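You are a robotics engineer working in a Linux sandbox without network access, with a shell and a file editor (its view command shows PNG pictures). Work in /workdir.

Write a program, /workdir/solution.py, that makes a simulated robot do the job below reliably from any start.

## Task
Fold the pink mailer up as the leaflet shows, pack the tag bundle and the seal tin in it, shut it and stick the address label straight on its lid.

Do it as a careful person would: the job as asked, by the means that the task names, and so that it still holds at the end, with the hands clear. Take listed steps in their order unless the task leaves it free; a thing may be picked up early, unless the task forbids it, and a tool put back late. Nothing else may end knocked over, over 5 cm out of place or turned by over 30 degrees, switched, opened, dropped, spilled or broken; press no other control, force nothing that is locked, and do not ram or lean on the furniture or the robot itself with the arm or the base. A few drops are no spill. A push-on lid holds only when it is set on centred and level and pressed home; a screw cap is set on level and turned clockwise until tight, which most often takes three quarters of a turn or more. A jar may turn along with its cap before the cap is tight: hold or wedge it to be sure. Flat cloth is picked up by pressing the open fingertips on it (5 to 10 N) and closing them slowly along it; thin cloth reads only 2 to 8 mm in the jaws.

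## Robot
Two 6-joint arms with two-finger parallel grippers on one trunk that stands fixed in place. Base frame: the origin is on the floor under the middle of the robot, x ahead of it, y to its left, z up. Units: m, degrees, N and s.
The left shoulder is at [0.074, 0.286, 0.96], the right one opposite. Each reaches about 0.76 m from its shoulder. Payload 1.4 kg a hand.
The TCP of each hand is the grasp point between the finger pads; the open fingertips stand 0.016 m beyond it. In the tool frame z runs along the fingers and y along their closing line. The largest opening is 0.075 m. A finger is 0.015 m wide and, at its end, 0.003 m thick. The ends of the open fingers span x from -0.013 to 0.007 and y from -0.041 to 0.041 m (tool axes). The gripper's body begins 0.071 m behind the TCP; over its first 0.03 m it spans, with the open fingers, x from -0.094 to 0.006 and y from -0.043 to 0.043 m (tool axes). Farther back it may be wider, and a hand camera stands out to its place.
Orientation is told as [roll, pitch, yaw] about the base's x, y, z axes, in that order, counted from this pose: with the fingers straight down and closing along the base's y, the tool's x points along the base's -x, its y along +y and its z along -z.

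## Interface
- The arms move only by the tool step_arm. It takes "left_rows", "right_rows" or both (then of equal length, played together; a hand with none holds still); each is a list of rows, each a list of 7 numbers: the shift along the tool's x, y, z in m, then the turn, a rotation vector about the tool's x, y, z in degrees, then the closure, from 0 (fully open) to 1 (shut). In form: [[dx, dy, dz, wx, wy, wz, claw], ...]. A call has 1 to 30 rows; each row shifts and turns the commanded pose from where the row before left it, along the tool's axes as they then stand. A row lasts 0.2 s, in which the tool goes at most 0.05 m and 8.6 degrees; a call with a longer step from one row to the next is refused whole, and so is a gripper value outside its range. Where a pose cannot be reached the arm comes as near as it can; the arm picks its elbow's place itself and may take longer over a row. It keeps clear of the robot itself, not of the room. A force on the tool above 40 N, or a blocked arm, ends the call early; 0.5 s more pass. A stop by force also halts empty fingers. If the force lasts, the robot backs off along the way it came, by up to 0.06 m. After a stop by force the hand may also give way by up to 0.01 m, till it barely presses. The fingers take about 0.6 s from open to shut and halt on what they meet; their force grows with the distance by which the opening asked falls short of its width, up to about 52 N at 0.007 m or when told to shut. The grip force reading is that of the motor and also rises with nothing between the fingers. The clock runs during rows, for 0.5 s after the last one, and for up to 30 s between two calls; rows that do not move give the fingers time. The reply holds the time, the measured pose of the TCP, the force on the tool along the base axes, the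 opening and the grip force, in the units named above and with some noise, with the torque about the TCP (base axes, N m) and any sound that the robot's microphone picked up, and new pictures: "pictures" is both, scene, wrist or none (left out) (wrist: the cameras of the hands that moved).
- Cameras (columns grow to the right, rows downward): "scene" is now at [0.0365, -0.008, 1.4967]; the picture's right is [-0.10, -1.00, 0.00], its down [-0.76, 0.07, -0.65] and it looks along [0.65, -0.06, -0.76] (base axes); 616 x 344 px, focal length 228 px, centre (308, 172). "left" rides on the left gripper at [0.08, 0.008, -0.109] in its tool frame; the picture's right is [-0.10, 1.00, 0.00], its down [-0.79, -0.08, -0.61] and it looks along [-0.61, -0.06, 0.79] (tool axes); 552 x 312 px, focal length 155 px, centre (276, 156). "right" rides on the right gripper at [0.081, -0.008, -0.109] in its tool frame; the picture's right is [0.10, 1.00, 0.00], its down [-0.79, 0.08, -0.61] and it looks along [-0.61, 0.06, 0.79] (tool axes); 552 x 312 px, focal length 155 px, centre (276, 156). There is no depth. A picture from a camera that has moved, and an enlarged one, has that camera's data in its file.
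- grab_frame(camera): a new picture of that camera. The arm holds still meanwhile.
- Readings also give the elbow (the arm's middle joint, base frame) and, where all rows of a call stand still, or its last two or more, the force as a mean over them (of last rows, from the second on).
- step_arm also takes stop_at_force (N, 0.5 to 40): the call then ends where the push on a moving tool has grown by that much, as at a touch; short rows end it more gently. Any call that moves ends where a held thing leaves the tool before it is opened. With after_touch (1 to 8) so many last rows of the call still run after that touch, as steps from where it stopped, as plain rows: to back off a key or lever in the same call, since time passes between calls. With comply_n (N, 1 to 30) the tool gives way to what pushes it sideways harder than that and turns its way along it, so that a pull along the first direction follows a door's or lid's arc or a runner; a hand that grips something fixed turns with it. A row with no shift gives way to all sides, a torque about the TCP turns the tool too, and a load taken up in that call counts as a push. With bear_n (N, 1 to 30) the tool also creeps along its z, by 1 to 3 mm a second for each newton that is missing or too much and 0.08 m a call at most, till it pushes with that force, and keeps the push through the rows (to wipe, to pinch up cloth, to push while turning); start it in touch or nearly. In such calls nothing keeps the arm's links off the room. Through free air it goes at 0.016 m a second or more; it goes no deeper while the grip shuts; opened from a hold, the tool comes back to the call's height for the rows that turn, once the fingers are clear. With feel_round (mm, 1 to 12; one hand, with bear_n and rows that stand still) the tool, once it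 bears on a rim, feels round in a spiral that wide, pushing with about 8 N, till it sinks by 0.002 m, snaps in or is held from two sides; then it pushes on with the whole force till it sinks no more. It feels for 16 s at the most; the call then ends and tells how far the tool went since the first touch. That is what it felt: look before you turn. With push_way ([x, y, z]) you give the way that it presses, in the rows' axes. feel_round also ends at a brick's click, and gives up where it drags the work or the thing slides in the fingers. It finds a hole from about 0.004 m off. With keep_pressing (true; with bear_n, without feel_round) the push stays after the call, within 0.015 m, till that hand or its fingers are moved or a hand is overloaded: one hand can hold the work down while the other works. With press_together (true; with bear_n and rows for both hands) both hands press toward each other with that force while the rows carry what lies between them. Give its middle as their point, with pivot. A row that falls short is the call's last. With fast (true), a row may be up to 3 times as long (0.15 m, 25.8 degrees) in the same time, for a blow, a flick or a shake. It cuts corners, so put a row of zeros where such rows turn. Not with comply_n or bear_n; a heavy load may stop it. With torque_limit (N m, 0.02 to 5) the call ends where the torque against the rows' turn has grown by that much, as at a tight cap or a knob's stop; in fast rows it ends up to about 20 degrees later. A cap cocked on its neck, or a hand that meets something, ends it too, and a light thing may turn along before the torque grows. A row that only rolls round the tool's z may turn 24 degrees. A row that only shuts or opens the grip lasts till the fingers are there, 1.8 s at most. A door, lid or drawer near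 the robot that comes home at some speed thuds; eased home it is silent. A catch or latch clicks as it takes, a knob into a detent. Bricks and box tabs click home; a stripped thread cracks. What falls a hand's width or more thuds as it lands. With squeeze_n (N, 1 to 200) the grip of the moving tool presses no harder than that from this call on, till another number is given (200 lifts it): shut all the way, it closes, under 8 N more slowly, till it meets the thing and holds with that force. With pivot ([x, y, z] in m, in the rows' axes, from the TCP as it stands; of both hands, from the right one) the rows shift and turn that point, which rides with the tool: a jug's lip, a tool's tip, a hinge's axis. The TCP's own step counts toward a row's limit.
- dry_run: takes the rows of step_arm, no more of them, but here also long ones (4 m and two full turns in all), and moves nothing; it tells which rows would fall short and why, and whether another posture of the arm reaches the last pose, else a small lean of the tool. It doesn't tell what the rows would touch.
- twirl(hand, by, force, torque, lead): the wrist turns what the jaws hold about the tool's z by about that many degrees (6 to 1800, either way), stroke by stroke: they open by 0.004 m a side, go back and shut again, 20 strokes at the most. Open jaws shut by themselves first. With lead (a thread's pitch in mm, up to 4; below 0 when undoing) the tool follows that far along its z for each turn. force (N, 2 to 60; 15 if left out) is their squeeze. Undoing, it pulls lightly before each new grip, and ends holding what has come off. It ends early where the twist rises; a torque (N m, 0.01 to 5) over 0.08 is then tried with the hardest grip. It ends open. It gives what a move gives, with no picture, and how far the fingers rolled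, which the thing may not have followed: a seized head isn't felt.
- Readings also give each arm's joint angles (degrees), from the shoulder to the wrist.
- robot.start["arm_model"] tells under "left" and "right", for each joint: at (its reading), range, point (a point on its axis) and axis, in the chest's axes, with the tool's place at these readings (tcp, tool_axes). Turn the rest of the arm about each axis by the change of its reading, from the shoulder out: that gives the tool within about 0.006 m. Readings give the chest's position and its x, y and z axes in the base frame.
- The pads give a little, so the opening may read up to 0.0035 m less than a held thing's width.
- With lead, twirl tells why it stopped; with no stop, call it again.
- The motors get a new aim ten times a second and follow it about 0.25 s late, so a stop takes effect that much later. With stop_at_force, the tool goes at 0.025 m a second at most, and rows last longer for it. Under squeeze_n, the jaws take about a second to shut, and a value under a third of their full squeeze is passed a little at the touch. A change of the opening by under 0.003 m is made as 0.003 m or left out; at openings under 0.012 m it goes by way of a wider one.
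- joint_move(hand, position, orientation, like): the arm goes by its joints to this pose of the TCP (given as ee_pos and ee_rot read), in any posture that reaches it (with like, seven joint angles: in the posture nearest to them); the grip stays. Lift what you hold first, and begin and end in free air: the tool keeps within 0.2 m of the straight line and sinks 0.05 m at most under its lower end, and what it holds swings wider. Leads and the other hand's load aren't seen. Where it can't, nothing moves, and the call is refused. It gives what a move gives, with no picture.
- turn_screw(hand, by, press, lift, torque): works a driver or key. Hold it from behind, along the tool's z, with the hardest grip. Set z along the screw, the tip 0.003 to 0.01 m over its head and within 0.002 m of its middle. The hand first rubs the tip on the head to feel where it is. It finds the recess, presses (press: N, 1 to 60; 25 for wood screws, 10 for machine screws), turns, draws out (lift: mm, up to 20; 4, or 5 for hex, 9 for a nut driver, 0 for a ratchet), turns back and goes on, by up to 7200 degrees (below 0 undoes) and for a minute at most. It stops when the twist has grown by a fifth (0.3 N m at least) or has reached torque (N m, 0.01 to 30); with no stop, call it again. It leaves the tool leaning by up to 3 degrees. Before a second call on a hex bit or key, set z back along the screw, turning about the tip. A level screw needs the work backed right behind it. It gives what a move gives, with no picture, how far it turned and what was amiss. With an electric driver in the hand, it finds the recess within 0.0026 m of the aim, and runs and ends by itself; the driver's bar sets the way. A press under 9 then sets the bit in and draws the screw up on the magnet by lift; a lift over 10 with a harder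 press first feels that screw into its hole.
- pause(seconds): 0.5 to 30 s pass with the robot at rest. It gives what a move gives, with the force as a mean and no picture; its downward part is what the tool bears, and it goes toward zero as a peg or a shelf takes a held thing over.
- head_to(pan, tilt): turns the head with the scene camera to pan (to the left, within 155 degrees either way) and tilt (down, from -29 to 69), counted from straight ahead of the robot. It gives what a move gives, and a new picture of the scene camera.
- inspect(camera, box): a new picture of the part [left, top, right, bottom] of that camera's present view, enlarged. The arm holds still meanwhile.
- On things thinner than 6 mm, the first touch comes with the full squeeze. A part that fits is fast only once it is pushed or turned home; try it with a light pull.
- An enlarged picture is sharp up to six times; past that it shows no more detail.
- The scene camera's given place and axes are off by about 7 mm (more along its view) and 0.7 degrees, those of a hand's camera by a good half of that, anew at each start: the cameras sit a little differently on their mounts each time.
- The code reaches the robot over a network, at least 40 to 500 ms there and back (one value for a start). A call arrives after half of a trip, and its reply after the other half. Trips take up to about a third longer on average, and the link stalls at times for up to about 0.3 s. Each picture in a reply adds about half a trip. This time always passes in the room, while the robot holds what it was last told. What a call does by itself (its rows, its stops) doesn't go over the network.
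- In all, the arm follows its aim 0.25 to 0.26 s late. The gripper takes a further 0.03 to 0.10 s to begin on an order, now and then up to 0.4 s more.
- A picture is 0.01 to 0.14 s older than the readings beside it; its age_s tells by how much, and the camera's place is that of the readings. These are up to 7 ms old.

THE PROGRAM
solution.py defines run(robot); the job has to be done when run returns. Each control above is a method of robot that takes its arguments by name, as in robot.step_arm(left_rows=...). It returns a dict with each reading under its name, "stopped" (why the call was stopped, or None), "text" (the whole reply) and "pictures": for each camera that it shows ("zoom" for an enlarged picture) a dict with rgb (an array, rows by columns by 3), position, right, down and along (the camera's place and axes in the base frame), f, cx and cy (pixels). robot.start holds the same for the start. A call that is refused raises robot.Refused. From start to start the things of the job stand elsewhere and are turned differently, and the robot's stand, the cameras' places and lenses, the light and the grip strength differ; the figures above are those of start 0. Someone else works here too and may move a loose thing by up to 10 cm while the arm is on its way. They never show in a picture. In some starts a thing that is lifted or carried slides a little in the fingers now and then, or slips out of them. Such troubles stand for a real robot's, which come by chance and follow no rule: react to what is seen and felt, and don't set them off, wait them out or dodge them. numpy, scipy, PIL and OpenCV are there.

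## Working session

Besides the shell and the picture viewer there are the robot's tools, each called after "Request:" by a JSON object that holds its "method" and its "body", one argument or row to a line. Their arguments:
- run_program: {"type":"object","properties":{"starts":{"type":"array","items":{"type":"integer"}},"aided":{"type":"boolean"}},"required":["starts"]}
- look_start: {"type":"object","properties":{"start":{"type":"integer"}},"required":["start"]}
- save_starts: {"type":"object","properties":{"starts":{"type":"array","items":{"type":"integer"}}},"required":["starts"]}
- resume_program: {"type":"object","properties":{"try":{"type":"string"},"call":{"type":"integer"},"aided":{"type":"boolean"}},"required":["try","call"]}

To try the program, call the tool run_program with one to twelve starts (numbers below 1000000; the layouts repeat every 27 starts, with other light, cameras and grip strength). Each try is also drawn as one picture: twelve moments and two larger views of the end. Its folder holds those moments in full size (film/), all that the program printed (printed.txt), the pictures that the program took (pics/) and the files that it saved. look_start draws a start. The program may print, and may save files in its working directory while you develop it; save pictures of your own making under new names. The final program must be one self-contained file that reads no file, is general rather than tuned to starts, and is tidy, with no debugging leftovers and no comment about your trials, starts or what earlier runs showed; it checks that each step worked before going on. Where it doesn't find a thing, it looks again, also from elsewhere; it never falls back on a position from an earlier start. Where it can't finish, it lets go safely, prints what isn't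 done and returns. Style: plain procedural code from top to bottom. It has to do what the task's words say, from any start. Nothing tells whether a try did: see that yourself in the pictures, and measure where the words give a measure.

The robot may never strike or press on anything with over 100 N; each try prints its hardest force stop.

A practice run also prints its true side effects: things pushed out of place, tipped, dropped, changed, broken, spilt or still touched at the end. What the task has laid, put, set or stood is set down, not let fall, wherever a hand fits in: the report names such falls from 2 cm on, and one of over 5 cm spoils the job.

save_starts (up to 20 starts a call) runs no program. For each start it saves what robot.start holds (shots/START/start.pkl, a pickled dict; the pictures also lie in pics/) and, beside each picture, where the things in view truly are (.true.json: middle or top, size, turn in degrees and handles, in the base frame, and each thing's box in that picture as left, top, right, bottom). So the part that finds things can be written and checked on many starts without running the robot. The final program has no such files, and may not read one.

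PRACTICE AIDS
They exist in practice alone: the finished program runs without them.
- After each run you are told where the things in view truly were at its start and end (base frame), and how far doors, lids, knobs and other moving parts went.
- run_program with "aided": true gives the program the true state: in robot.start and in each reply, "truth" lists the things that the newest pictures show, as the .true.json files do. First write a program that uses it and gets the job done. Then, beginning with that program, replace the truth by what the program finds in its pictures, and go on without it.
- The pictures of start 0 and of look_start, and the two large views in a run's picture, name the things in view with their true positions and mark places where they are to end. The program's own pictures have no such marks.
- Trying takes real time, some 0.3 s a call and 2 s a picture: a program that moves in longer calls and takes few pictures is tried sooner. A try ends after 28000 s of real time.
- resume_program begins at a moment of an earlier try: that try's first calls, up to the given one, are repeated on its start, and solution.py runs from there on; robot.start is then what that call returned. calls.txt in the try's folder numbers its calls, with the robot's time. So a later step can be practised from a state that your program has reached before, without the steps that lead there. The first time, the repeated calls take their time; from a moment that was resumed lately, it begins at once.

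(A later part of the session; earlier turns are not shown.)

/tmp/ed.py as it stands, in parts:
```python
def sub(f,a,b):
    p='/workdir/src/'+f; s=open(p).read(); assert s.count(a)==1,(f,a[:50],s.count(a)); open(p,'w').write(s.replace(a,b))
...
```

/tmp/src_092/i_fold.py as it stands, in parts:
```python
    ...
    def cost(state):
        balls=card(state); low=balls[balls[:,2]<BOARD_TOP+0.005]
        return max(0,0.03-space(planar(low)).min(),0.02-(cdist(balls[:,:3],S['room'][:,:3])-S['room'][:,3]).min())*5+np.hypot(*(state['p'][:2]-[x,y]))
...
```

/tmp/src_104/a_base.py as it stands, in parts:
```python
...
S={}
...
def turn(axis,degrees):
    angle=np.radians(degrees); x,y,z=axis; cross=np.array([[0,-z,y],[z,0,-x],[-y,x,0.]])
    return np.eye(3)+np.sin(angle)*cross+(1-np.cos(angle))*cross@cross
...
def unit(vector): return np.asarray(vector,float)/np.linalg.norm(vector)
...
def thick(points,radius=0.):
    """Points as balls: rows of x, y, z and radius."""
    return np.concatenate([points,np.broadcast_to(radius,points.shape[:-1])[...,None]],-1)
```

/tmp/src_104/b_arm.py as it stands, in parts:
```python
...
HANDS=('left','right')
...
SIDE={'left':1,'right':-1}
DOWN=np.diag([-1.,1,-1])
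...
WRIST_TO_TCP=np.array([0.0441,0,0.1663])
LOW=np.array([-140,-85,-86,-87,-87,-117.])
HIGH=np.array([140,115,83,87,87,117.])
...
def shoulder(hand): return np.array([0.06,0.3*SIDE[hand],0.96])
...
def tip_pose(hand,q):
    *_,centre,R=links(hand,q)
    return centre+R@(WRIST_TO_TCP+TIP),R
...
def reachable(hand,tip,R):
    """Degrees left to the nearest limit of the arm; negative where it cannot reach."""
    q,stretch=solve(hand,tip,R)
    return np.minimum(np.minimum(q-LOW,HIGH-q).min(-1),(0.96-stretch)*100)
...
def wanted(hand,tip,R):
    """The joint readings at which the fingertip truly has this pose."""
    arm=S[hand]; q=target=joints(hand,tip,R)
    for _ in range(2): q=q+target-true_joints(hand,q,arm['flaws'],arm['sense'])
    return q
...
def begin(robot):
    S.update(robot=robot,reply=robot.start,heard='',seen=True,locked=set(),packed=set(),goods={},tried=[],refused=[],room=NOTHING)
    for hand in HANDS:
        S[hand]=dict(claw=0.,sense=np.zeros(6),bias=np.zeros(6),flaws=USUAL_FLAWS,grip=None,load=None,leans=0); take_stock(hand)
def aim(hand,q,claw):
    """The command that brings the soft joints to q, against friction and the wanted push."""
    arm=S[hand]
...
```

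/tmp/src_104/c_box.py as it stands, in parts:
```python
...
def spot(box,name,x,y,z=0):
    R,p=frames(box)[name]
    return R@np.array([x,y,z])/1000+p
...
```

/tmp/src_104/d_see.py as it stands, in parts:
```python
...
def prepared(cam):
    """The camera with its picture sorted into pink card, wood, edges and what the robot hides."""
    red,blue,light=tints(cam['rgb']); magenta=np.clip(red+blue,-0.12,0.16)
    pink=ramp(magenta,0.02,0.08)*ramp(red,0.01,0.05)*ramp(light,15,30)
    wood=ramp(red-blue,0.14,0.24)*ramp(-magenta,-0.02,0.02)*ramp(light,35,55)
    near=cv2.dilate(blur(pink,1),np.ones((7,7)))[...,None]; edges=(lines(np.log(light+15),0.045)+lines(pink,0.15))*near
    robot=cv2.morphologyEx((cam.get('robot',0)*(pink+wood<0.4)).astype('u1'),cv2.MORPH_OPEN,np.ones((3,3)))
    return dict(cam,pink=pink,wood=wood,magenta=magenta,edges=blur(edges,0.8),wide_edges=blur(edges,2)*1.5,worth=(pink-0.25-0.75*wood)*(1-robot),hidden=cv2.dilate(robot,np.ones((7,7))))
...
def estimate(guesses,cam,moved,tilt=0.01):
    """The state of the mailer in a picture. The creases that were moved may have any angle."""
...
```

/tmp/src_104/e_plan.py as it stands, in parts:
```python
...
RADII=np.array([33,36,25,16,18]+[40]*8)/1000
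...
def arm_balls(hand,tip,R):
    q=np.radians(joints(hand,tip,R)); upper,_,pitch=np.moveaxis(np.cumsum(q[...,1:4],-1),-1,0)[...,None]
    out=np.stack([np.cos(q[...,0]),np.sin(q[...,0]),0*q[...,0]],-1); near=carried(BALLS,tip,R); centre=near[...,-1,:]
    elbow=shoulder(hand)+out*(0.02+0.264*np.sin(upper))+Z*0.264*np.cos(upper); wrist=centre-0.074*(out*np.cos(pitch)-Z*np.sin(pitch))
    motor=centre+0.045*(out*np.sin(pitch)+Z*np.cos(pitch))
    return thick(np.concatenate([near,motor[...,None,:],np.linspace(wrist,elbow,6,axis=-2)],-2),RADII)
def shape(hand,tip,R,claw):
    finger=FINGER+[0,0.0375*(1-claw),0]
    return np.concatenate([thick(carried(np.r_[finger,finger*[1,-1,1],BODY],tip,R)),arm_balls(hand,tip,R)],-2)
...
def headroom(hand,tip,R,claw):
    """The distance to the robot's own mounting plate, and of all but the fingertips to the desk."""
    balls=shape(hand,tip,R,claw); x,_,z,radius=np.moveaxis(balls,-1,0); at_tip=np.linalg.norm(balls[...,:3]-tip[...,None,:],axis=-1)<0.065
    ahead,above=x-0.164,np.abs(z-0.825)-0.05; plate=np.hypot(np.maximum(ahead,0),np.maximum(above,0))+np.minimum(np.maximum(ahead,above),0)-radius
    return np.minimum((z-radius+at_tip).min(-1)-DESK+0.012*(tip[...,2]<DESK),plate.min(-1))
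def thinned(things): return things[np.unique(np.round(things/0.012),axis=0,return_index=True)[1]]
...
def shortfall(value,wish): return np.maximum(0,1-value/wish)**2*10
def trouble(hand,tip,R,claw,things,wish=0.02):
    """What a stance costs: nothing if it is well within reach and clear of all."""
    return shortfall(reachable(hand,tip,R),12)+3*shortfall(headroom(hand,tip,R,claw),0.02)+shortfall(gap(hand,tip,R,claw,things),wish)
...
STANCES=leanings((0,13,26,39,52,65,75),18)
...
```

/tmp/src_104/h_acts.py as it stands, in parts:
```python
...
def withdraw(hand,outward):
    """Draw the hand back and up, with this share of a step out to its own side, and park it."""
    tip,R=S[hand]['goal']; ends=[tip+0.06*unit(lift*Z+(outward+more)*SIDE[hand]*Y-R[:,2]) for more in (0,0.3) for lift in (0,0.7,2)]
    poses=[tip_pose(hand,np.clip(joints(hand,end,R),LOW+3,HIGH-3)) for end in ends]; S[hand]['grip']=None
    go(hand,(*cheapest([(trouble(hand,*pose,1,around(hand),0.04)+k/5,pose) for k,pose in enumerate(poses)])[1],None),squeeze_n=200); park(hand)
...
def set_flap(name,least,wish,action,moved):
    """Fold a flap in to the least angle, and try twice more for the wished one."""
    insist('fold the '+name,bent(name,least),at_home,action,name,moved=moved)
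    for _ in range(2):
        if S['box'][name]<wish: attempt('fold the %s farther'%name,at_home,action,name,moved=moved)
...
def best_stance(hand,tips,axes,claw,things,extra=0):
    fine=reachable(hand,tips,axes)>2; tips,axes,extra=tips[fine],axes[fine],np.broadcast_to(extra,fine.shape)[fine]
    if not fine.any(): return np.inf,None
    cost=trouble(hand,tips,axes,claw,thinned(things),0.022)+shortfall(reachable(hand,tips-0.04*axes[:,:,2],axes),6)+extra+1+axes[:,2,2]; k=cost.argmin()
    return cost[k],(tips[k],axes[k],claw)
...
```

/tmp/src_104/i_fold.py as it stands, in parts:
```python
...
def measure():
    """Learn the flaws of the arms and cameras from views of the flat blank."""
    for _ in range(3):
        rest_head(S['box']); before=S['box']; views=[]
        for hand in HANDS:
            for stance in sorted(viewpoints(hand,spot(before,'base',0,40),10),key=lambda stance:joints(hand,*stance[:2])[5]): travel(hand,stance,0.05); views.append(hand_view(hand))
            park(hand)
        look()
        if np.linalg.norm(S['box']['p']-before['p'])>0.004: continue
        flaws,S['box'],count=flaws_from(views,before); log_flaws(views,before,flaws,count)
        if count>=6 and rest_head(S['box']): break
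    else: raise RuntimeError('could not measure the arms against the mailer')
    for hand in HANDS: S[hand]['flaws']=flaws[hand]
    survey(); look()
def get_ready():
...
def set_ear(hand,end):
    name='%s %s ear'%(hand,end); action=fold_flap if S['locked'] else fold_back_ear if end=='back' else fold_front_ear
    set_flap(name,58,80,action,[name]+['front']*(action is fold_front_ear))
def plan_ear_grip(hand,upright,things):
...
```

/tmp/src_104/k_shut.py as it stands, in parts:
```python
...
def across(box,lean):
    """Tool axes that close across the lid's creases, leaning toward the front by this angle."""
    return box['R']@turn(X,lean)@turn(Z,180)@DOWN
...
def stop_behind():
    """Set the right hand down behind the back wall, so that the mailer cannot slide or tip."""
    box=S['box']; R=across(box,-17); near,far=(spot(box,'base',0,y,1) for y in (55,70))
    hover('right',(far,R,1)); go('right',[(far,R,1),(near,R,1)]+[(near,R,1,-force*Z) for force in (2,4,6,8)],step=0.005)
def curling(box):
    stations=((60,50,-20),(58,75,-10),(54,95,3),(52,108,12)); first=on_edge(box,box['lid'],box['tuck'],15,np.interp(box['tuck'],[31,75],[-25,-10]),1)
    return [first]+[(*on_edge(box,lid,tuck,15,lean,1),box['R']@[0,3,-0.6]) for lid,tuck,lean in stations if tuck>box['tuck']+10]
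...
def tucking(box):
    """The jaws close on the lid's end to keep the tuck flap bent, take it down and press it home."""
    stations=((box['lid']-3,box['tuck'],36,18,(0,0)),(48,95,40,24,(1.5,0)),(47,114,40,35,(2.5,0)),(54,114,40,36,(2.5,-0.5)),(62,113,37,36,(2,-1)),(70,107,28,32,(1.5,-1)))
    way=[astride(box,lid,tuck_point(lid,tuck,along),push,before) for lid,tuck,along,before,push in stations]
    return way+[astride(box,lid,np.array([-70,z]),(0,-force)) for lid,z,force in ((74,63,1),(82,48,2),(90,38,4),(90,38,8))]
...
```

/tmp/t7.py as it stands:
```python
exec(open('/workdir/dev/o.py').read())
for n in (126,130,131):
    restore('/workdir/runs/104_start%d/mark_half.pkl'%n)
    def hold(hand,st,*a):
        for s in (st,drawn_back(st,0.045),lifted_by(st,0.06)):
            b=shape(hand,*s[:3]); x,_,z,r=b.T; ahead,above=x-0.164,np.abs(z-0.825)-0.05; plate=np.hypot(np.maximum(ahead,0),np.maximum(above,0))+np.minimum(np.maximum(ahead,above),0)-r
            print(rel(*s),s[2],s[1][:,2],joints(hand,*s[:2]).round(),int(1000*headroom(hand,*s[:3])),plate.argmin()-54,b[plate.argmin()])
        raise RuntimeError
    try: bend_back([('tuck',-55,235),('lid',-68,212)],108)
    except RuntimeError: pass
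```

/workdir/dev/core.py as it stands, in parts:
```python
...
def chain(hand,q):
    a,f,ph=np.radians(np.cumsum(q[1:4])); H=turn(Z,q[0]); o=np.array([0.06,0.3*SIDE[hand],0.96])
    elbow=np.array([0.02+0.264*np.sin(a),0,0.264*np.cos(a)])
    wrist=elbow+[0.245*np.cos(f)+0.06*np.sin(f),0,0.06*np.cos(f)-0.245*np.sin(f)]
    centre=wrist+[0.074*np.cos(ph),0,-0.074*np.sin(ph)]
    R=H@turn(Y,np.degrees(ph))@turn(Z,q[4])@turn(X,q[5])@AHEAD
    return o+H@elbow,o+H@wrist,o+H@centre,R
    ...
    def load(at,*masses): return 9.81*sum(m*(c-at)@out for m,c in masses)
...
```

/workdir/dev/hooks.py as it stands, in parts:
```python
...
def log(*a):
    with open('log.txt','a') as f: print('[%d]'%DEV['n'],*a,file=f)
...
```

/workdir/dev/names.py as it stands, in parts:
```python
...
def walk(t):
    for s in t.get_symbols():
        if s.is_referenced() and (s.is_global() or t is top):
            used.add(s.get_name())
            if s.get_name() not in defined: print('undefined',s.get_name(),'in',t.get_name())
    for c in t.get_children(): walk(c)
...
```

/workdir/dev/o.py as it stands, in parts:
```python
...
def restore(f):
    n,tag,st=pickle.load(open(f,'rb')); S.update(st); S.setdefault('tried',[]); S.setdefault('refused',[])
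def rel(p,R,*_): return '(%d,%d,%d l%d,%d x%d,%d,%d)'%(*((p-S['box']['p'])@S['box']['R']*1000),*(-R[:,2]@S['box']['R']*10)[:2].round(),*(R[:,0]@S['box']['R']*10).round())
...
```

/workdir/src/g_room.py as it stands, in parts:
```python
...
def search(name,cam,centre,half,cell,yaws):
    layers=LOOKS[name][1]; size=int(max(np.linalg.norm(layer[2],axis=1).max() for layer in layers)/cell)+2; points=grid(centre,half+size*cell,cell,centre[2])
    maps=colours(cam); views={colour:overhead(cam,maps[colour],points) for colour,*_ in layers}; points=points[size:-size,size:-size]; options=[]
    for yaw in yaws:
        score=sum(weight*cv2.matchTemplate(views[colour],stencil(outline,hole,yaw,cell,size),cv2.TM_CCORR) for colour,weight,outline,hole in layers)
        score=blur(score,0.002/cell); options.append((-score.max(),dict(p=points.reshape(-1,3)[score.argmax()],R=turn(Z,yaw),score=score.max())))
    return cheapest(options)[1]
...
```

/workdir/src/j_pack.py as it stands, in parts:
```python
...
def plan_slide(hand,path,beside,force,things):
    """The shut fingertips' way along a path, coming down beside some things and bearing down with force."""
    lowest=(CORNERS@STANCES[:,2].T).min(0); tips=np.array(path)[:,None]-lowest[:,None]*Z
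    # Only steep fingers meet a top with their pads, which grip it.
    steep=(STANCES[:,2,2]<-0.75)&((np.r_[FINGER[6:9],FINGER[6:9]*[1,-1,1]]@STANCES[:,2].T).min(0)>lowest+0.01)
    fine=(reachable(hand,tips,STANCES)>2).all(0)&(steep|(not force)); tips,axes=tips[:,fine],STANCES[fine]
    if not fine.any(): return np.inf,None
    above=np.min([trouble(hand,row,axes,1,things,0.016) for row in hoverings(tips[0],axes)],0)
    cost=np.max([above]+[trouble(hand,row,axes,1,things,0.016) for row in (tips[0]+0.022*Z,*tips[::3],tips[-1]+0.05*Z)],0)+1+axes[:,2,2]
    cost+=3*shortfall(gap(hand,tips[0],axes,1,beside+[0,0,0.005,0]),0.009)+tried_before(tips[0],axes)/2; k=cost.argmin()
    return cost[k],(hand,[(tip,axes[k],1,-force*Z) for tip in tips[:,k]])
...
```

View /tmp/m.png

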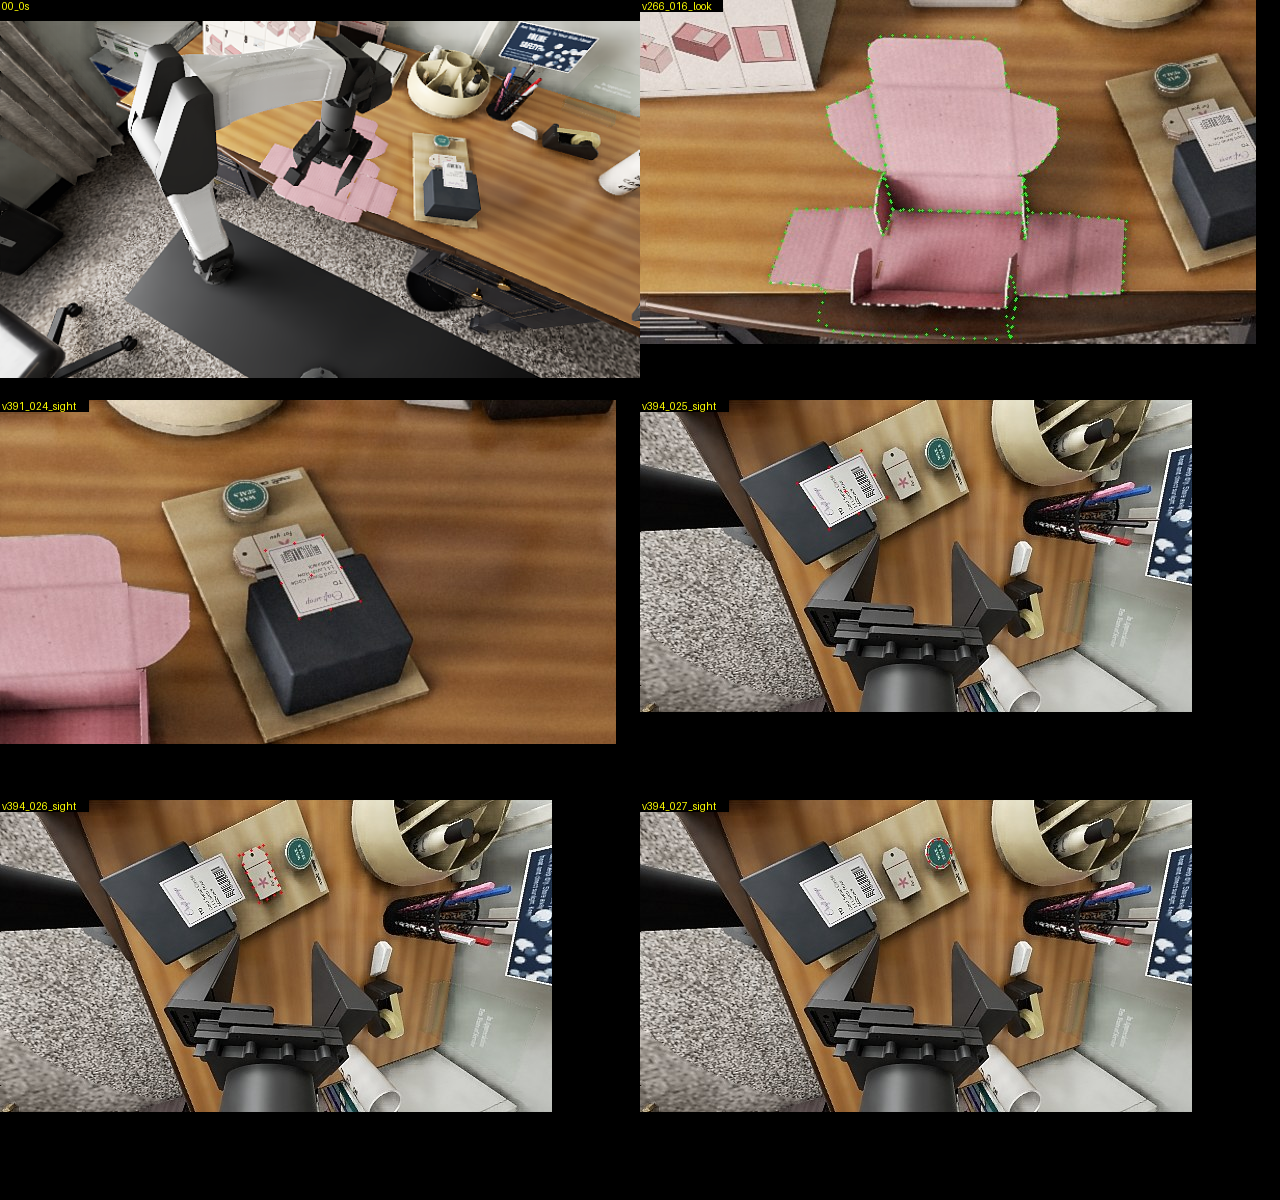

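```bash
cd /workdir; cat > /tmp/e.py <<'E'
exec(open('/workdir/dev/ed.py').read())
sub('h_acts.py',"""    cost=trouble(hand,tips,axes,claw,thinned(things),0.022)+shortfall(reachable(hand,tips-0.04*axes[:,:,2],axes),6)+extra+1+axes[:,2,2]; k=cost.argmin()""",
"""    back=tips-0.045*axes[:,:,2]; cost=trouble(hand,tips,axes,claw,thinned(things),0.022)+extra+1+axes[:,2,2]
    cost+=shortfall(reachable(hand,back,axes),6)+shortfall(headroom(hand,back,axes,claw),0.008); k=cost.argmin()""")
sub('h_acts.py',"""ends=[tip+0.06*unit(lift*Z+(outward+more)*SIDE[hand]*Y-R[:,2]) for more in (0,0.3) for lift in (0,0.7,2)]
""","""ways=[lift*Z-R[:,2] for lift in (0,0.7,2)]+[2*Z,2*Z+X]
    ends=[tip+0.06*unit(way+(outward+more)*SIDE[hand]*Y) for more in (0,0.3) for way in ways]
""")
sub('e_plan.py',"[40]*8","[40]*11")
sub('e_plan.py',"""    return thick(np.concatenate([near,motor[...,None,:],np.linspace(wrist,elbow,6,axis=-2)],-2),RADII)""",
"""    arm=np.linspace(wrist,elbow,6,axis=-2),np.linspace(shoulder(hand),elbow,5,axis=-2)[...,1:4,:]
    return thick(np.concatenate([near,motor[...,None,:],*arm],-2),RADII)""")
sub('e_plan.py',"ahead,above=x-0.164,","ahead,above=x-S[hand]['plate'],")
sub('b_arm.py',"grip=None,load=None,leans=0)","plate=0.164,grip=None,load=None,leans=0)")
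sub('b_arm.py',"LOW=np.array([-140,-85,","LOW=np.array([-140,-30,")
sub('i_fold.py',"""    for hand in HANDS: S[hand]['flaws']=flaws[hand]
""","""    for hand in HANDS:
        S[hand]['flaws']=flaws[hand]; near=np.array([0.33,0.1,0.79])
        S[hand]['plate']=0.164+max(0,near[0]-tip_pose(hand,wanted(hand,near,DOWN))[0][0])
""")
sub('k_shut.py',"box=S['box']; R=across(box,-17); near,far","box=S['box']; R=turn(box['R'][:,1],-11)@across(box,-17); near,far")
E
python3 /tmp/e.py; sed -i "s/S.setdefault('refused',\[\])/S.setdefault('refused',[]); [S[h].setdefault('plate',0.164) for h in HANDS]/" dev/o.py; python3 /tmp/t7.py; cat > /tmp/t10.py <<'E'
exec(open('/workdir/dev/o.py').read())
def arms(a,b):
    A=shape('left',*a[:3]); B=shape('right',*b[:3]); D=cdist(A[:,:3],B[:,:3])-A[:,3:]-B[:,3]; return int(D.min()*1000)
restore('/workdir/runs/104_start122/mark_curl.pkl'); box=dict(S['box'],lid=55,tuck=60); R=turn(box['R'][:,1],-11)@across(box,-17); near=spot(box,'base',0,55,1)
print(reachable('right',near,R),[arms(s,(near,R,1)) for s in tucking(box)+curling(dict(box,tuck=31))])
E
python3 /tmp/t10.py; cat > /tmp/t11.py <<'E'
exec(open('/workdir/dev/o.py').read())
for f in sorted(glob.glob('/workdir/runs/10[34]*/look*.pkl')):
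    d=pickle.load(open(f,'rb'))
    if not ('front' in d['ranges'] and any('ear' in n for n in d['ranges'])): continue
    T={t['name']:t for t in d['truth']}; S['locked']=d['locked']; ear=[n for n in d['ranges'] if 'ear' in n][0]; cam=prepared(d['cam'])
    b,q=estimate(d['guesses'],cam,[ear],d['tilt']); tf=T.get('pink mailer front wall',{}).get('now',np.nan); te=T.get('pink mailer '+ear,{}).get('now',np.nan)
    print(f[14:],'front %.0f old %.0f new %.0f | ear %.0f old %.0f new %.0f'%(tf,d['box']['front'],b['front'],te,d['box'][ear],b[ear]),'%.2f'%q['share'],flush=True)
E
timeout 550 python3 /tmp/t11.py > /tmp/t11.txt; awk '{d=$3-$7; o=$3-$5; e=$10-$14; f=$10-$12; if (d*d>25||o*o>25||e*e>36||f*f>36) print}' /tmp/t11.txt; wc -l /tmp/t11.txt
```

```text
pair 6.7+2.6
or 6.7+2.6
fold the back cost 9.3
(169,0,4 l6,-3 x6,-3,-7) 0.1 [ 0.183  0.683 -0.707] [ 21.  31.  38.  -9.  35. -44.] 14 13 [ 0.096 -0.286  1.017  0.04 ]
(199,-12,36 l6,-3 x6,-3,-7) 0.1 [ 0.183  0.683 -0.707] [ 16.  22.  41.  -0.  37. -49.] 46 13 [ 0.089 -0.292  1.021  0.04 ]
(169,0,64 l6,-3 x6,-3,-7) 0.1 [ 0.183  0.683 -0.707] [ 21.  20.  36.   4.  35. -44.] 74 13 [ 0.086 -0.29   1.022  0.04 ]
pair 5.3+1.0
or 5.3+1.0
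fold the back cost 6.3
(60,-24,4 l1,-7 x1,-7,-7) 0.1 [ 0.612  0.354 -0.707] [ 59.  44.  16. -10. -20.  21.] 14 2 [0.231 0.038 0.79  0.025]
(63,-56,36 l1,-7 x1,-7,-7) 0.1 [ 0.612  0.354 -0.707] [ 61.  34.  23.  -8. -22.  23.] 14 2 [0.203 0.023 0.822 0.025]
(60,-24,64 l1,-7 x1,-7,-7) 0.1 [ 0.612  0.354 -0.707] [ 59.  35.  14.   0. -20.  21.] 41 2 [0.231 0.038 0.85  0.025]
pair 6.7+1.3
or 6.7+1.3
fold the back cost 7.9
(170,0,4 l6,-3 x6,-3,-7) 0.1 [ 0.183  0.683 -0.707] [ 27.  35.  32. -10.  32. -39.] 14 13 [ 0.098 -0.281  1.014  0.04 ]
(198,-13,36 l6,-3 x6,-3,-7) 0.1 [ 0.183  0.683 -0.707] [ 23.  26.  35.  -3.  34. -43.] 46 13 [ 0.091 -0.287  1.019  0.04 ]
(170,0,64 l6,-3 x6,-3,-7) 0.1 [ 0.183  0.683 -0.707] [ 27.  25.  29.   3.  32. -39.] 74 13 [ 0.089 -0.285  1.02   0.04 ]
34.87714085670475 [37, 48, 38, 40, 45, 54, 55, 60, 62, 62, 55, 55, 63, 70, 70]
103_start108/look238.pkl front 47 old 46 new 46 | ear nan old 89 new 89 0.81
103_start109/look368.pkl front 48 old 46 new 46 | ear nan old 87 new 87 0.79
103_start110/look287.pkl front 48 old 46 new 46 | ear nan old 91 new 91 0.83
103_start111/look276.pkl front 46 old 44 new 44 | ear nan old 90 new 91 0.82
103_start112/look288.pkl front 46 old 45 new 45 | ear 78 old 88 new 88 0.77
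103_start113/look339.pkl front 47 old 46 new 46 | ear nan old 88 new 88 0.77
103_start115/look324.pkl front 46 old 44 new 44 | ear nan old 85 new 85 0.78
103_start116/look255.pkl front 46 old 44 new 44 | ear nan old 86 new 86 0.80
103_start117/look298.pkl front 46 old 44 new 44 | ear nan old 92 new 93 0.80
103_start118/look256.pkl front 47 old 46 new 45 | ear nan old 87 new 87 0.77
103_start119/look360.pkl front 48 old 47 new 47 | ear nan old 91 new 91 0.80
104_start120/look274.pkl front nan old 48 new 48 | ear nan old 88 new 89 0.80
104_start120/look293.pkl front nan old 48 new 48 | ear 88 old 88 new 88 0.84
104_start121/look277.pkl front 46 old 44 new 44 | ear nan old 86 new 87 0.81
104_start122/look278.pkl front 46 old 44 new 44 | ear nan old 92 new 92 0.88
104_start123/look248.pkl front 47 old 44 new 44 | ear nan old 90 new 90 0.84
104_start124/look265.pkl front 48 old 48 new 48 | ear nan old 89 new 89 0.82
104_start125/look294.pkl front 47 old 46 new 47 | ear nan old 89 new 89 0.75
104_start128/look260.pkl front 48 old 47 new 47 | ear nan old 84 new 86 0.74
104_start129/look266.pkl front 48 old 0 new 47 | ear 93 old 0 new 93 0.80
104_start129/look278.pkl front 40 old 39 new 0 | ear 93 old 92 new 0 0.66
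41 /tmp/t11.txt
```

```bash
cd /workdir; cat > /tmp/e.py <<'E'
exec(open('/workdir/dev/ed.py').read())
sub('i_fold.py',"set_flap(name,58,80,action,[name]+['front']*(action is fold_front_ear))","set_flap(name,58,80,action,[name])")
sub('j_pack.py',"fine=(reachable(hand,tips,STANCES)>2).all(0)&","fine=(reachable(hand,np.r_[tips,tips[:1]+0.025*Z],STANCES)>3).all(0)&")
E
python3 /tmp/e.py; cat dev/b.py; sed -n 46,200p dev/hooks.py | grep -n -A14 "^def step\|^def dev_job\|^def run" | cut -c1-220; cat dev/names.py; cat src/c_box.py
```

```text
import sys,base64,pickle,glob,zlib,numpy as np
src=''.join(open(p).read() for p in sorted(glob.glob('/workdir/src/*.py')))+open('/workdir/dev/hooks.py').read()
for a in sys.argv[1:]:
    if a.endswith('.pkl'):
        n,tag,st=pickle.load(open(a,'rb')); print(a.split('/')[1],'resume at call',n); st['head']={k:st['head'][k] for k in ('p','R','f','centre')}
        st['packed']=set(st['packed']); st.setdefault('goods',{})
        for h in ('left','right'): st[h].pop('lens',0); st[h].setdefault('load',None)
        src+='BLOBS.append(%r)\n'%base64.b64encode(zlib.compress(pickle.dumps((n,tag,st))))
    elif a.endswith('.py'): src+=open(a).read()
    else: k,v=a.split('='); src+='DEV[%r]=%r\n'%(k,int(v) if v.isdigit() else v)
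open('/workdir/solution.py','w').write(src); compile(src,'solution.py','exec')
32:def step(tag,action,*a,**k):
33-    if DEV['skip']:
34-        if DEV['skip']!=tag: return
35-        DEV['skip']=None
36-    st={k:v for k,v in S.items() if k not in('robot','reply')}; st['reply']={k:v for k,v in S['reply'].items() if k not in ('pictures','truth')}
37-    pickle.dump((DEV['n'],tag,st),open('mark_%s.pkl'%tag,'wb')); log('#### %s  t=%.0f real=%.0f'%(tag,S['reply'].get('t',0),time.time()-DEV['t']))
38-    if DEV['stop']==tag: raise KeyboardInterrupt
39-    action(*a,**k)
40:def run(robot):
41-    robot=Counted(robot)
42-    if BLOBS:
43-        import zlib
44-        DEV['n'],DEV['skip'],st=min((pickle.loads(zlib.decompress(base64.b64decode(b))) for b in BLOBS),key=lambda b:abs(b[2]['reply'].get('t',0)-robot.start.get('t',0))+sum(np.abs(np.subtract(b[2]['reply'][h+'_joint 
45-    else: begin(robot)
46-    try: globals().get('experiment',dev_job)(); log('FINISHED real=%.0f'%(time.time()-DEV['t']))
47-    except KeyboardInterrupt: log('HALT')
48-    except Exception: log('FAILED',traceback.format_exc()[-(90 if 'could not' in traceback.format_exc()[-90:] else 700):])
49-    if DEV.get('away',1): robot.head_to(pan=150,tilt=-25)
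50:def dev_job():
51-    step('ready',get_ready)
52-    for f in ('fold_up','pack_up','shut_up','label_up'):
53-        if f in globals(): globals()[f]()
54-_insist=insist
55-def insist(what,done,action,*a,**k):
56-    if DEV.get('once',1) and 'slide' not in what and 'turn' not in what and 'place' not in what: k['tries']=DEV.get('once',1)
57-    _insist(what,done,action,*a,**k)
import ast,builtins,sys,symtable
src=open(sys.argv[1] if len(sys.argv)>1 else '/workdir/solution.py').read(); top=symtable.symtable(src,'s','exec')
defined={s.get_name() for s in top.get_symbols() if s.is_assigned() or s.is_imported() or s.is_namespace()}|set(dir(builtins)); used=set()
def walk(t):
    for s in t.get_symbols():
        if s.is_referenced() and (s.is_global() or t is top):
            used.add(s.get_name())
            if s.get_name() not in defined: print('undefined',s.get_name(),'in',t.get_name())
    for c in t.get_children(): walk(c)
walk(top); print('unused',sorted(n for n in defined-used-set(dir(builtins))))
#= The mailer
CARD=0.0015
def mirrored(half): return half+[(-x,y) for x,y in half[::-1]]
def panel(parent,hinge,axis,outline):
    return dict(parent=parent,hinge=np.array([*hinge,0])/1000,axis=np.array([*axis,0.]),outline=np.c_[outline,np.zeros(len(outline))]/1000)
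def blank():
    """The mailer's panels, each with the panel and the crease that it hangs on."""
    front=[(83.5,-56),(83.5,-113.3),(11.2,-113.3),(8.6,-107.2),(4.2,-103.9)]
    tuck=[(73.3,223.4),(73.3,255),(71.6,263),(66.8,270.6),(60,275.5),(51.5,277.3)]
    ear=np.array([(83.5,58.5),(135.3,58.5),(135.3,96.3),(110.5,110.7),(83.5,112.2)])
    outer=np.array([(85.8,-56.8),(143.8,-56.8),(143.8,56.8),(85.8,56.8)])
    rim=np.array([(143.8,-54),(148.6,-53.5),(148.6,53.5),(143.8,54)])
    inner=np.array([(148.6,-53.5),(205.3,-50.7),(205.3,50.7),(148.6,53.5)])
    wing=np.array([(78,115),(93,121.3),(102.5,128.5),(113,140.5),(127.4,163),(127.4,202),(78,219.8)])
    panels={'base':panel(None,(0,0),(1,0),mirrored([(85.8,-56),(85.8,56)]))}
    panels['front']=panel('base',(0,-56),(-1,0),mirrored(front))
    panels['back']=panel('base',(0,56),(1,0),mirrored([(83.5,56),(83.5,113.8)]))
    panels['lid']=panel('back',(0,113.8),(1,0),mirrored([(78,113.8),(78,223.4)]))
    panels['tuck']=panel('lid',(0,223.4),(1,0),mirrored(tuck))
    for side,s in (('right',1),('left',-1)):
        panels[side+' front ear']=panel('front',(s*83.5,0),(0,-s),ear*[s,-1])
        panels[side+' back ear']=panel('back',(s*83.5,0),(0,-s),ear*[s,1])
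        panels[side+' wall']=panel('base',(s*85.8,0),(0,-s),outer*[s,1])
        panels[side+' rim']=panel(side+' wall',(s*143.8,0),(0,-s),rim*[s,1])
        panels[side+' lining']=panel(side+' rim',(s*148.6,0),(0,-s),inner*[s,1])
        panels[side+' wing']=panel('lid',(s*78,0),(0,-s),wing*[s,1])
    return panels
PANELS=blank()
NAMES=list(PANELS)
CREASES=NAMES[1:]
def layout():
    """Which panel lies at each square millimetre of the flat blank, or -1."""
    index=np.full((600,600),-1,'i2')
    for k,P in enumerate(PANELS.values()): cv2.fillPoly(index,[np.round(P['outline'][:,:2]*1000+300).astype('i4')],k)
    return index
LAYOUT=layout()
def panel_at(points):
    cell=np.clip(points[...,:2]*1000+300.5,0,599).astype(int)
    return LAYOUT[cell[...,1],cell[...,0]]
def borders(step):
    """Points along all panels' borders: panel, place, outward direction, panel beyond."""
    rows=[]
    for k,P in enumerate(PANELS.values()):
        corners=P['outline']; following=np.roll(corners,-1,0); sense=np.sign(np.cross(corners,following)[:,2].sum())
        for a,b in zip(corners,following):
            count=round(np.linalg.norm(b-a)/step); outward=sense*np.cross(unit(b-a),Z)
            rows+=[(k,*(a+(b-a)*(j+0.5)/count),*outward) for j in range(count)]
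    rows=np.array(rows); owner,points,outward=rows[:,0].astype(int),rows[:,1:4],rows[:,4:]; beyond=panel_at(points+0.0012*outward)
    return owner,points,outward,np.where(beyond==owner,-1,beyond)
OWNER,BORDER,OUTWARD,BEYOND=borders(0.006)
def panel_points(k):
    grid=np.array([(x,y,0) for x in np.arange(-0.2,0.21,0.016) for y in np.arange(-0.104,0.28,0.016)])
    return np.r_[PANELS[NAMES[k]]['outline'],BORDER[OWNER==k][::2],grid[panel_at(grid)==k]]
POINTS={name:panel_points(k) for k,name in enumerate(NAMES)}
def lying_at(x,y,yaw): return dict(p=np.array([x,y,DESK+CARD/2]),R=turn(Z,yaw))
def frames(box):
    """Each panel's rotation and shift from the flat blank to where it is in this state."""
    placed={'base':(box['R'],box['p'])}
    for name in CREASES:
        P=PANELS[name]; R,p=placed[P['parent']]; fold=turn(P['axis'],box[name])
        placed[name]=(R@fold,p+R@(P['hinge']-fold@P['hinge']))
    return placed
def spot(box,name,x,y,z=0):
    R,p=frames(box)[name]
    return R@np.array([x,y,z])/1000+p
def card(box,names=NAMES):
    placed=frames(box)
    return thick(np.concatenate([np.zeros((0,3))]+[POINTS[n]@placed[n][0].T+placed[n][1] for n in names]),CARD/2)
def branch(name):
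    """A panel and all that hang on it."""
    return [name]+[m for n in CREASES if PANELS[n]['parent']==name for m in branch(n)]
def side_parts(hand): return [hand+part for part in (' wall',' rim',' lining',' front ear',' back ear')]
def all_but(*names): return [n for n in NAMES if n not in names]
def raised(points): return points[points[:,2]>DESK+0.004]
def tipped(box,tilt,about=0.056,**angles):
    """The mailer with its front lifted by tilt, about the line y = about of its base."""
    R=box['R']@turn(X,-tilt)
    return dict(box,R=R,p=box['p']+(box['R']-R)@[0,about,0],**angles)
def tilt_of(box): return -np.degrees(np.arcsin(box['R'][2,1]))
def level(box):
    flat=tipped(box,-tilt_of(box))
    return dict(flat,**lying_at(*flat['p'][:2],heading(box['R'])))
```

```bash
cd /workdir; cat > dev/tidy.py <<'E'
"""Builds the final single file from src/: strips the dev calls and lays the code out."""
import ast,glob,re,sys,textwrap
from ast import _Precedence as P
W=100
src=''.join(open(p).read() for p in sorted(glob.glob('/workdir/src/*.py')))
marked=re.sub(r'(?m)^( *)(#.*)$',lambda m:'%s__c__(%r)'%(m[1],m[2]),src)
def callee(n): return isinstance(n,ast.Expr) and isinstance(n.value,ast.Call) and isinstance(n.value.func,ast.Name) and n.value.func.id or ''
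class Strip(ast.NodeTransformer):
    def visit_Expr(s,n):
        if re.fullmatch(r'log(_\w+)?',callee(n)): return None
        if callee(n)=='step': n.value.func,n.value.args=n.value.args[1],n.value.args[2:]
        return n
    def visit_If(s,n):
        s.generic_visit(n); return n if n.body else None
tree=Strip().visit(ast.parse(marked))
class U(ast._Unparser):
    def visit_Call(s,n):
        if len(n.args)==1 and not n.keywords and isinstance(n.args[0],ast.GeneratorExp): s.set_precedence(P.ATOM,n.func); s.traverse(n.func); s.traverse(n.args[0])
        else: super().visit_Call(n)
    def visit_BinOp(s,n):
        if isinstance(n.op,ast.Pow) and isinstance(n.right,ast.Constant) and isinstance(n.left,(ast.Name,ast.Constant)):
            with s.require_parens(P.POWER,n): s.traverse(n.left); s.write('**'); s.traverse(n.right)
        else: super().visit_BinOp(n)
    def visit_BoolOp(s,n):
        prec=P.AND if isinstance(n.op,ast.And) else P.OR
        with s.require_parens(prec,n):
            s.set_precedence(prec.next(),*n.values); s.interleave(lambda:s.write(' and ' if prec==P.AND else ' or '),s.traverse,n.values)
    def visit_Constant(s,n):
        if isinstance(n.value,float): s.write(re.sub(r'e-0','e-',repr(n.value)).replace('1000000.0','1e6'))
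        elif isinstance(n.value,str) and '\\' in n.value and "'" not in n.value and '\n' not in n.value: s.write("r'%s'"%n.value)
        else: super().visit_Constant(n)
def text(n,prec=P.TEST):
    u=U(); u.set_precedence(prec,n); return u.visit(n)
OPS=ast._Unparser.binop; OPP=ast._Unparser.binop_precedence
def clauses(n):
    out=[]
    for g in n.generators: out+=[(g.iter,'for %s in '%text(g.target,P.TUPLE),P.OR)]+[(c,'if ',P.OR) for c in g.ifs]
    return out
def operands(n):
    """(node, lead, precedence) parts of an operator chain."""
    if isinstance(n,ast.BinOp):
        op=OPS[type(n.op).__name__]; p=OPP[op]
        left=operands(n.left) if isinstance(n.left,ast.BinOp) and OPP[OPS[type(n.left.op).__name__]]==p and op!='**' else [(n.left,'',p.next() if op=='**' else p)]
        return left+[(n.right,op+' ',p.next())]
    if isinstance(n,ast.BoolOp):
        p,w=(P.AND,'and ') if isinstance(n.op,ast.And) else (P.OR,'or '); return [(v,w*(k>0),p.next()) for k,v in enumerate(n.values)]
    if isinstance(n,ast.Compare): return [(n.left,'',P.CMP.next())]+[(c,ast._Unparser.cmpops[type(o).__name__]+' ',P.CMP.next()) for o,c in zip(n.ops,n.comparators)]
    if isinstance(n,ast.IfExp): return [(n.body,'',P.OR),(n.test,'if ',P.OR),(n.orelse,'else ',P.TEST)]
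def items(parts,ind,single=False):
    flat=ind+', '.join(h+text(n) for n,h in parts)
    if len(flat)<=W: return [flat+','*single]
    if len(parts)>3 and all(len(h+text(n))<34 for n,h in parts):
        lines=[ind]
        for n,h in parts:
            t=h+text(n)+','
            if len(lines[-1])+len(t)+1>W: lines.append(ind)
            lines[-1]+=' '*(lines[-1]!=ind)+t
        return lines
    return [l for n,h in parts for l in lay(n,h,','*(len(parts)>1 or single),ind,True)]
def comprehension(n,ind):
    first=(n.value,text(n.key)+': ',P.TEST) if isinstance(n,ast.DictComp) else (n.elt,'',P.TEST); parts=[first]+clauses(n)
    flat=ind+' '.join(h+text(x,p) for x,h,p in parts)
    return [flat] if len(flat)<=W else [l for x,h,p in parts for l in lay(x,h,'',ind,not h,p)]
def lay(n,head,tail,ind,free=False,prec=P.TEST):
    flat=text(n,prec); deep=ind+'    '
    if len(ind+head+flat+tail)<=W: return [ind+head+flat+tail]
    def boxed(a,lines,b): return [ind+head+a]+lines+[ind+b+tail]
    parts=operands(n)
    if parts:
        if free and flat==text(n) and not re.search(r'(=|: |\*)$',head):
            return [l for k,(x,h,p) in enumerate(parts) for l in lay(x,head*(k==0)+h,tail*(k==len(parts)-1),ind,False,p)] if not head else boxed('(',lay(n,'','',deep,True),')')
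        return boxed('(',lay(n,'','',deep,True),')')
    if isinstance(n,(ast.Tuple,ast.List,ast.Set)):
        a,b={ast.Tuple:'()',ast.List:'[]',ast.Set:'{}'}[type(n)]; return boxed(a,items([(e,'') for e in n.elts],deep,a=='(' and len(n.elts)==1),b)
    if isinstance(n,ast.Dict): return boxed('{',items([(v,text(k)+': ' if k else '**') for k,v in zip(n.keys,n.values)],deep),'}')
    if isinstance(n,(ast.ListComp,ast.SetComp,ast.DictComp,ast.GeneratorExp)):
        a,b={ast.ListComp:'[]',ast.GeneratorExp:'()'}.get(type(n),'{}'); return boxed(a,comprehension(n,deep),b)
    if isinstance(n,ast.Call):
        f=text(n.func,P.ATOM); rest=flat[len(f):]
        if len(f)>len(rest) and len(f)>30: return lay(n.func,head,rest+tail,ind,free,P.ATOM)
        if len(n.args)==1 and not n.keywords and isinstance(n.args[0],ast.GeneratorExp): return boxed(f+'(',comprehension(n.args[0],deep),')')
        if len(n.args)==1 and not n.keywords and isinstance(n.args[0],(ast.List,ast.ListComp)): return lay(n.args[0],head+f+'(',')'+tail,ind)
        return boxed(f+'(',items([(a,'') for a in n.args]+[(k.value,k.arg+'=' if k.arg else '**') for k in n.keywords],deep),')')
    if isinstance(n,ast.Attribute): return lay(n.value,head,'.'+n.attr+tail,ind,False,P.ATOM)
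    if isinstance(n,ast.Subscript):
        f=text(n.value,P.ATOM); rest=flat[len(f):]
        if len(f)>len(rest): return lay(n.value,head,rest+tail,ind,False,P.ATOM)
        return boxed(f+'[',items([(e,'') for e in (n.slice.elts if isinstance(n.slice,ast.Tuple) else [n.slice])],deep),']')
    if isinstance(n,ast.Starred): return lay(n.value,head+'*',tail,ind,False,P.EXPR)
    if isinstance(n,ast.UnaryOp) and flat==text(n): return lay(n.operand,head+{ast.Not:'not ',ast.USub:'-',ast.Invert:'~'}[type(n.op)],tail,ind,False,P.NOT if isinstance(n.op,ast.Not) else P.FACTOR)
    if isinstance(n,ast.Lambda): return lay(n.body,head+flat[:flat.index(':')+2],tail,ind)
    return [ind+head+flat+tail]
def doc(s,ind):
    if '\n' in s: return (ind+'"""'+s+'"""').split('\n')
    if len(ind+s)+6<=W: return [ind+'"""'+s+'"""']
    return textwrap.wrap('"""'+s+'"""',W,initial_indent=ind,subsequent_indent=ind)
def block(body,ind):
    out=[]; last=None
    for k,n in enumerate(body):
        is_def=isinstance(n,ast.FunctionDef); comment=n.value.args[0].value if callee(n)=='__c__' else ''; gap=1 if ind else 2
        if comment.startswith('#='): out+=['']*2+['# '+(comment[3:]+' ').ljust(W-2,'-')]; last='head'; continue
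        if last=='head': out+=['']*(2 if is_def else 1)
        elif last!='comment' and k and (is_def or last=='def'): out+=['']*gap
        elif not ind and (last=='doc' or last=='import' and not isinstance(n,(ast.Import,ast.ImportFrom)) or comment and last=='plain' or isinstance(n,ast.Import) and n.names[0].name=='cv2'): out+=['']
        if comment: out+=textwrap.wrap(comment[2:],W,initial_indent=ind+'# ',subsequent_indent=ind+'# '); last='comment'; continue
        if isinstance(n,ast.Expr) and isinstance(n.value,ast.Constant): out+=doc(n.value.value,ind); last='doc'; continue
        out+=statement(n,ind); last='def' if is_def else 'import' if isinstance(n,(ast.Import,ast.ImportFrom)) else 'plain'
    return out
def statement(n,ind,word='if '):
    deep=ind+'    '
    def otherwise(): return [ind+'else:']+block(n.orelse,deep) if n.orelse else []
    if isinstance(n,ast.FunctionDef): return [ind+'def %s(%s):'%(n.name,U().visit(n.args))]+block(n.body,deep)
    if isinstance(n,ast.If):
        rest=statement(n.orelse[0],ind,'elif ') if len(n.orelse)==1 and isinstance(n.orelse[0],ast.If) else otherwise()
        return lay(n.test,word,':',ind)+block(n.body,deep)+rest
    if isinstance(n,ast.While): return lay(n.test,'while ',':',ind)+block(n.body,deep)+otherwise()
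    if isinstance(n,ast.For): return lay(n.iter,'for %s in '%text(n.target,P.TUPLE),':',ind)+block(n.body,deep)+otherwise()
    if isinstance(n,ast.Try): return [ind+'try:']+block(n.body,deep)+[l for h in n.handlers for l in [ind+'except %s%s:'%(text(h.type),' as '+h.name if h.name else '')]+block(h.body,deep)]
    if isinstance(n,ast.Assign): return lay(n.value,''.join(text(t,P.TUPLE)+' = ' for t in n.targets),'',ind,False,P.TUPLE)
    if isinstance(n,ast.AugAssign): return lay(n.value,text(n.target)+' '+OPS[type(n.op).__name__]+'= ','',ind)
    if isinstance(n,ast.Return) and n.value: return lay(n.value,'return ','',ind,False,P.TUPLE)
    if isinstance(n,ast.Raise): return lay(n.exc,'raise ','',ind)
    if isinstance(n,ast.Expr): return lay(n.value,'','',ind)
    return [ind+ast.unparse(n)]
out='\n'.join(block(tree.body,''))+'\n'
class Bare(ast.NodeTransformer):
    def visit_Expr(s,n): return None if callee(n)=='__c__' or isinstance(n.value,ast.Constant) else n
assert ast.dump(Bare().visit(ast.parse(out)))==ast.dump(Bare().visit(tree)),'the layout changed the code'
for f in ast.walk(ast.parse(out)):
    if isinstance(f,ast.FunctionDef):
        names=[x for x in ast.walk(f) if isinstance(x,ast.Name)]; idle={x.id for x in names if isinstance(x.ctx,ast.Store)}|{a.arg for a in f.args.args}
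        idle-={x.id for x in names if isinstance(x.ctx,ast.Load)}|{'_'}
        if idle: print('unused in',f.name,idle)
path=sys.argv[1] if len(sys.argv)>1 else '/workdir/final.py'; open(path,'w').write(out); L=out.split('\n'); print(len(L),'lines;',sum(len(l)>W for l in L),'too long')
E
python3 dev/tidy.py && python3 dev/names.py final.py; awk 'length>100' final.py; sed -n 1,60p final.py; sed -n '/^def play/,/^def settle/p' final.py
```

```text
unused in scanned {'cam'}
unused in estimate {'results'}
unused in nudge {'now'}
4286 lines; 0 too long
unused ['_', 'panel_points', 'run']
"""Fold the pink mailer, pack it, shut it and label it.

The mailer is modelled as hinged panels. After every step the model is fitted
to a picture of the head camera, and the step is repeated if it did not work.

Lengths are in m and angles in degrees. Places on the mailer are in mm, in the
axes of the flat blank: x to its right, y from the front wall to the lid.
A stance is (fingertip, tool axes, closure) and may add the force to push with.
"""

import re

import cv2
import numpy as np
from scipy.ndimage import distance_transform_edt, map_coordinates
from scipy.optimize import least_squares
from scipy.spatial.distance import cdist
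from scipy.spatial.transform import Rotation

X, Y, Z = np.eye(3)
DESK = 0.75

# All that is known of the robot, the mailer and the room.
S = {}


# Geometry -----------------------------------------------------------------------------------------


def turn(axis, degrees):
    angle = np.radians(degrees)
    x, y, z = axis
    cross = np.array([[0, -z, y], [z, 0, -x], [-y, x, 0.0]])
    return np.eye(3) + np.sin(angle) * cross + (1 - np.cos(angle)) * cross @ cross


def rotation(vector):
    return Rotation.from_rotvec(np.radians(vector)).as_matrix()


def rotation_vector(R):
    return Rotation.from_matrix(R).as_rotvec(degrees=True)


def heading(R):
    return np.degrees(np.arctan2(R[1, 0], R[0, 0]))


def wrapped(angle, period=360):
    return (angle + period / 2) % period - period / 2


def unit(vector):
    return np.asarray(vector, float) / np.linalg.norm(vector)


def ramp(value, low, high):
    return np.clip((value - low) / (high - low), 0, 1)


def play(aims, hold=0, **options):
    """Send the hands' aims in calls of up to 30 rows, and rest on the last for hold rows."""
    total = max(map(len, aims.values())) + hold
    done = 0
    spare = 8
    slower = 1
    while done < total:
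        rows = {hand: [] for hand in aims}
        owners = []
        for k in range(done, total):
            goals = {hand: line[min(k, len(line) - 1)] for hand, line in aims.items()}
            count = slower * max(row_count(S[hand]['told'], goal) for hand, goal in goals.items())
            slower = 1
            if owners and len(owners) + count > 30:
                break
            for hand, goal in goals.items():
                poses = [
                    between(S[hand]['told'], goal, share) for share in np.linspace(0, 1, count + 1)
                ]
                rows[hand] += [row(a, b, goal[2]) for a, b in zip(poses, poses[1:])]
                S[hand]['told'] = goal[:2]
            owners += [k] * count
        try:
            reply = S['reply'] = S['robot'].step_arm(
                **{hand + '_rows': rows[hand] for hand in rows}, **options
            )
            done = owners[-1] + 1
        except S['robot'].Refused as refusal:
            reply = dict(text='', stopped=str(refusal))
        S['heard'] += ' '.join(re.findall('heard: .*', reply['text']))
        short = re.search(r'row (\d+): [^;]*; short by ([\d.]+) m and ([\d.]+) deg', reply['text'])
        slipped = re.search(r'row (\d+).*left the tool', str(reply['stopped']))
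        if (
            slipped
            or (
                short
                and not reply['stopped']
                and float(short[2]) < 0.012
                and float(short[3]) < 8
                and spare
            )
        ):
            # Card that slides off a finger, or a near miss, ends the call and resets both hands'
            # aims.
            for hand in HANDS:
                aims.setdefault(hand, [(*S[hand]['told'], S[hand]['claw'])])
                S[hand]['told'] = reading(hand)
            done = owners[min(int((slipped or short)[1]), len(owners)) - 1] + (not slipped)
            spare -= not slipped
            slower = 3
        elif reply['stopped'] or 'out of reach' in reply['text']:
            for hand in HANDS:
                take_stock(hand)
            raise RuntimeError('the arms were stopped: %s' % (reply['stopped'] or 'out of reach'))


def move(ways, step=0.025, swing=6, hold=0, by_joints=False, **options):
    """Take each hand through a stance or a list of them; None keeps a part as it is."""
    ways = {hand: way if isinstance(way, list) else [way] for hand, way in ways.items()}
    aims = {hand: [] for hand in ways}
    for k in range(max(map(len, ways.values()))):
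        legs = {}
        for hand, way in ways.items():
            arm = S[hand]
            stance = way[min(k, len(way) - 1)]
            tip, R, claw = (
                old if new is None else new for old, new in zip((*arm['goal'], arm['claw']), stance)
            )
            legs[hand] = arm['goal'], (tip, R), claw, stance[3] if len(stance) > 3 else np.zeros(3)
        count = int(
            np.ceil(
                max(
                    max(
                        np.linalg.norm(b[0] - a[0]) / step,
                        np.linalg.norm(rotation_vector(a[1].T @ b[1])) / swing,
                        1,
                    )
                    for a, b, *_ in legs.values()
                )
            )
        )
        for hand, (a, b, claw, push) in legs.items():
            arm = S[hand]
            first, last, old_push = arm['q'], wanted(hand, *b), arm['push']
            parts = max(count, int(np.abs(last - first).max() / swing) * by_joints)
            for share in np.arange(1, parts + 1) / parts:
                arm['push'] = old_push + share * (push - old_push)
                aims[hand].append(
                    aim(
                        hand,
                        first + share * (last - first)
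                        if by_joints
                        else wanted(hand, *between(a, b, share)),
                        claw,
                    )
                )
            arm['goal'] = b
    play(aims, hold, **options)


def settle(hand, tries=1):
```

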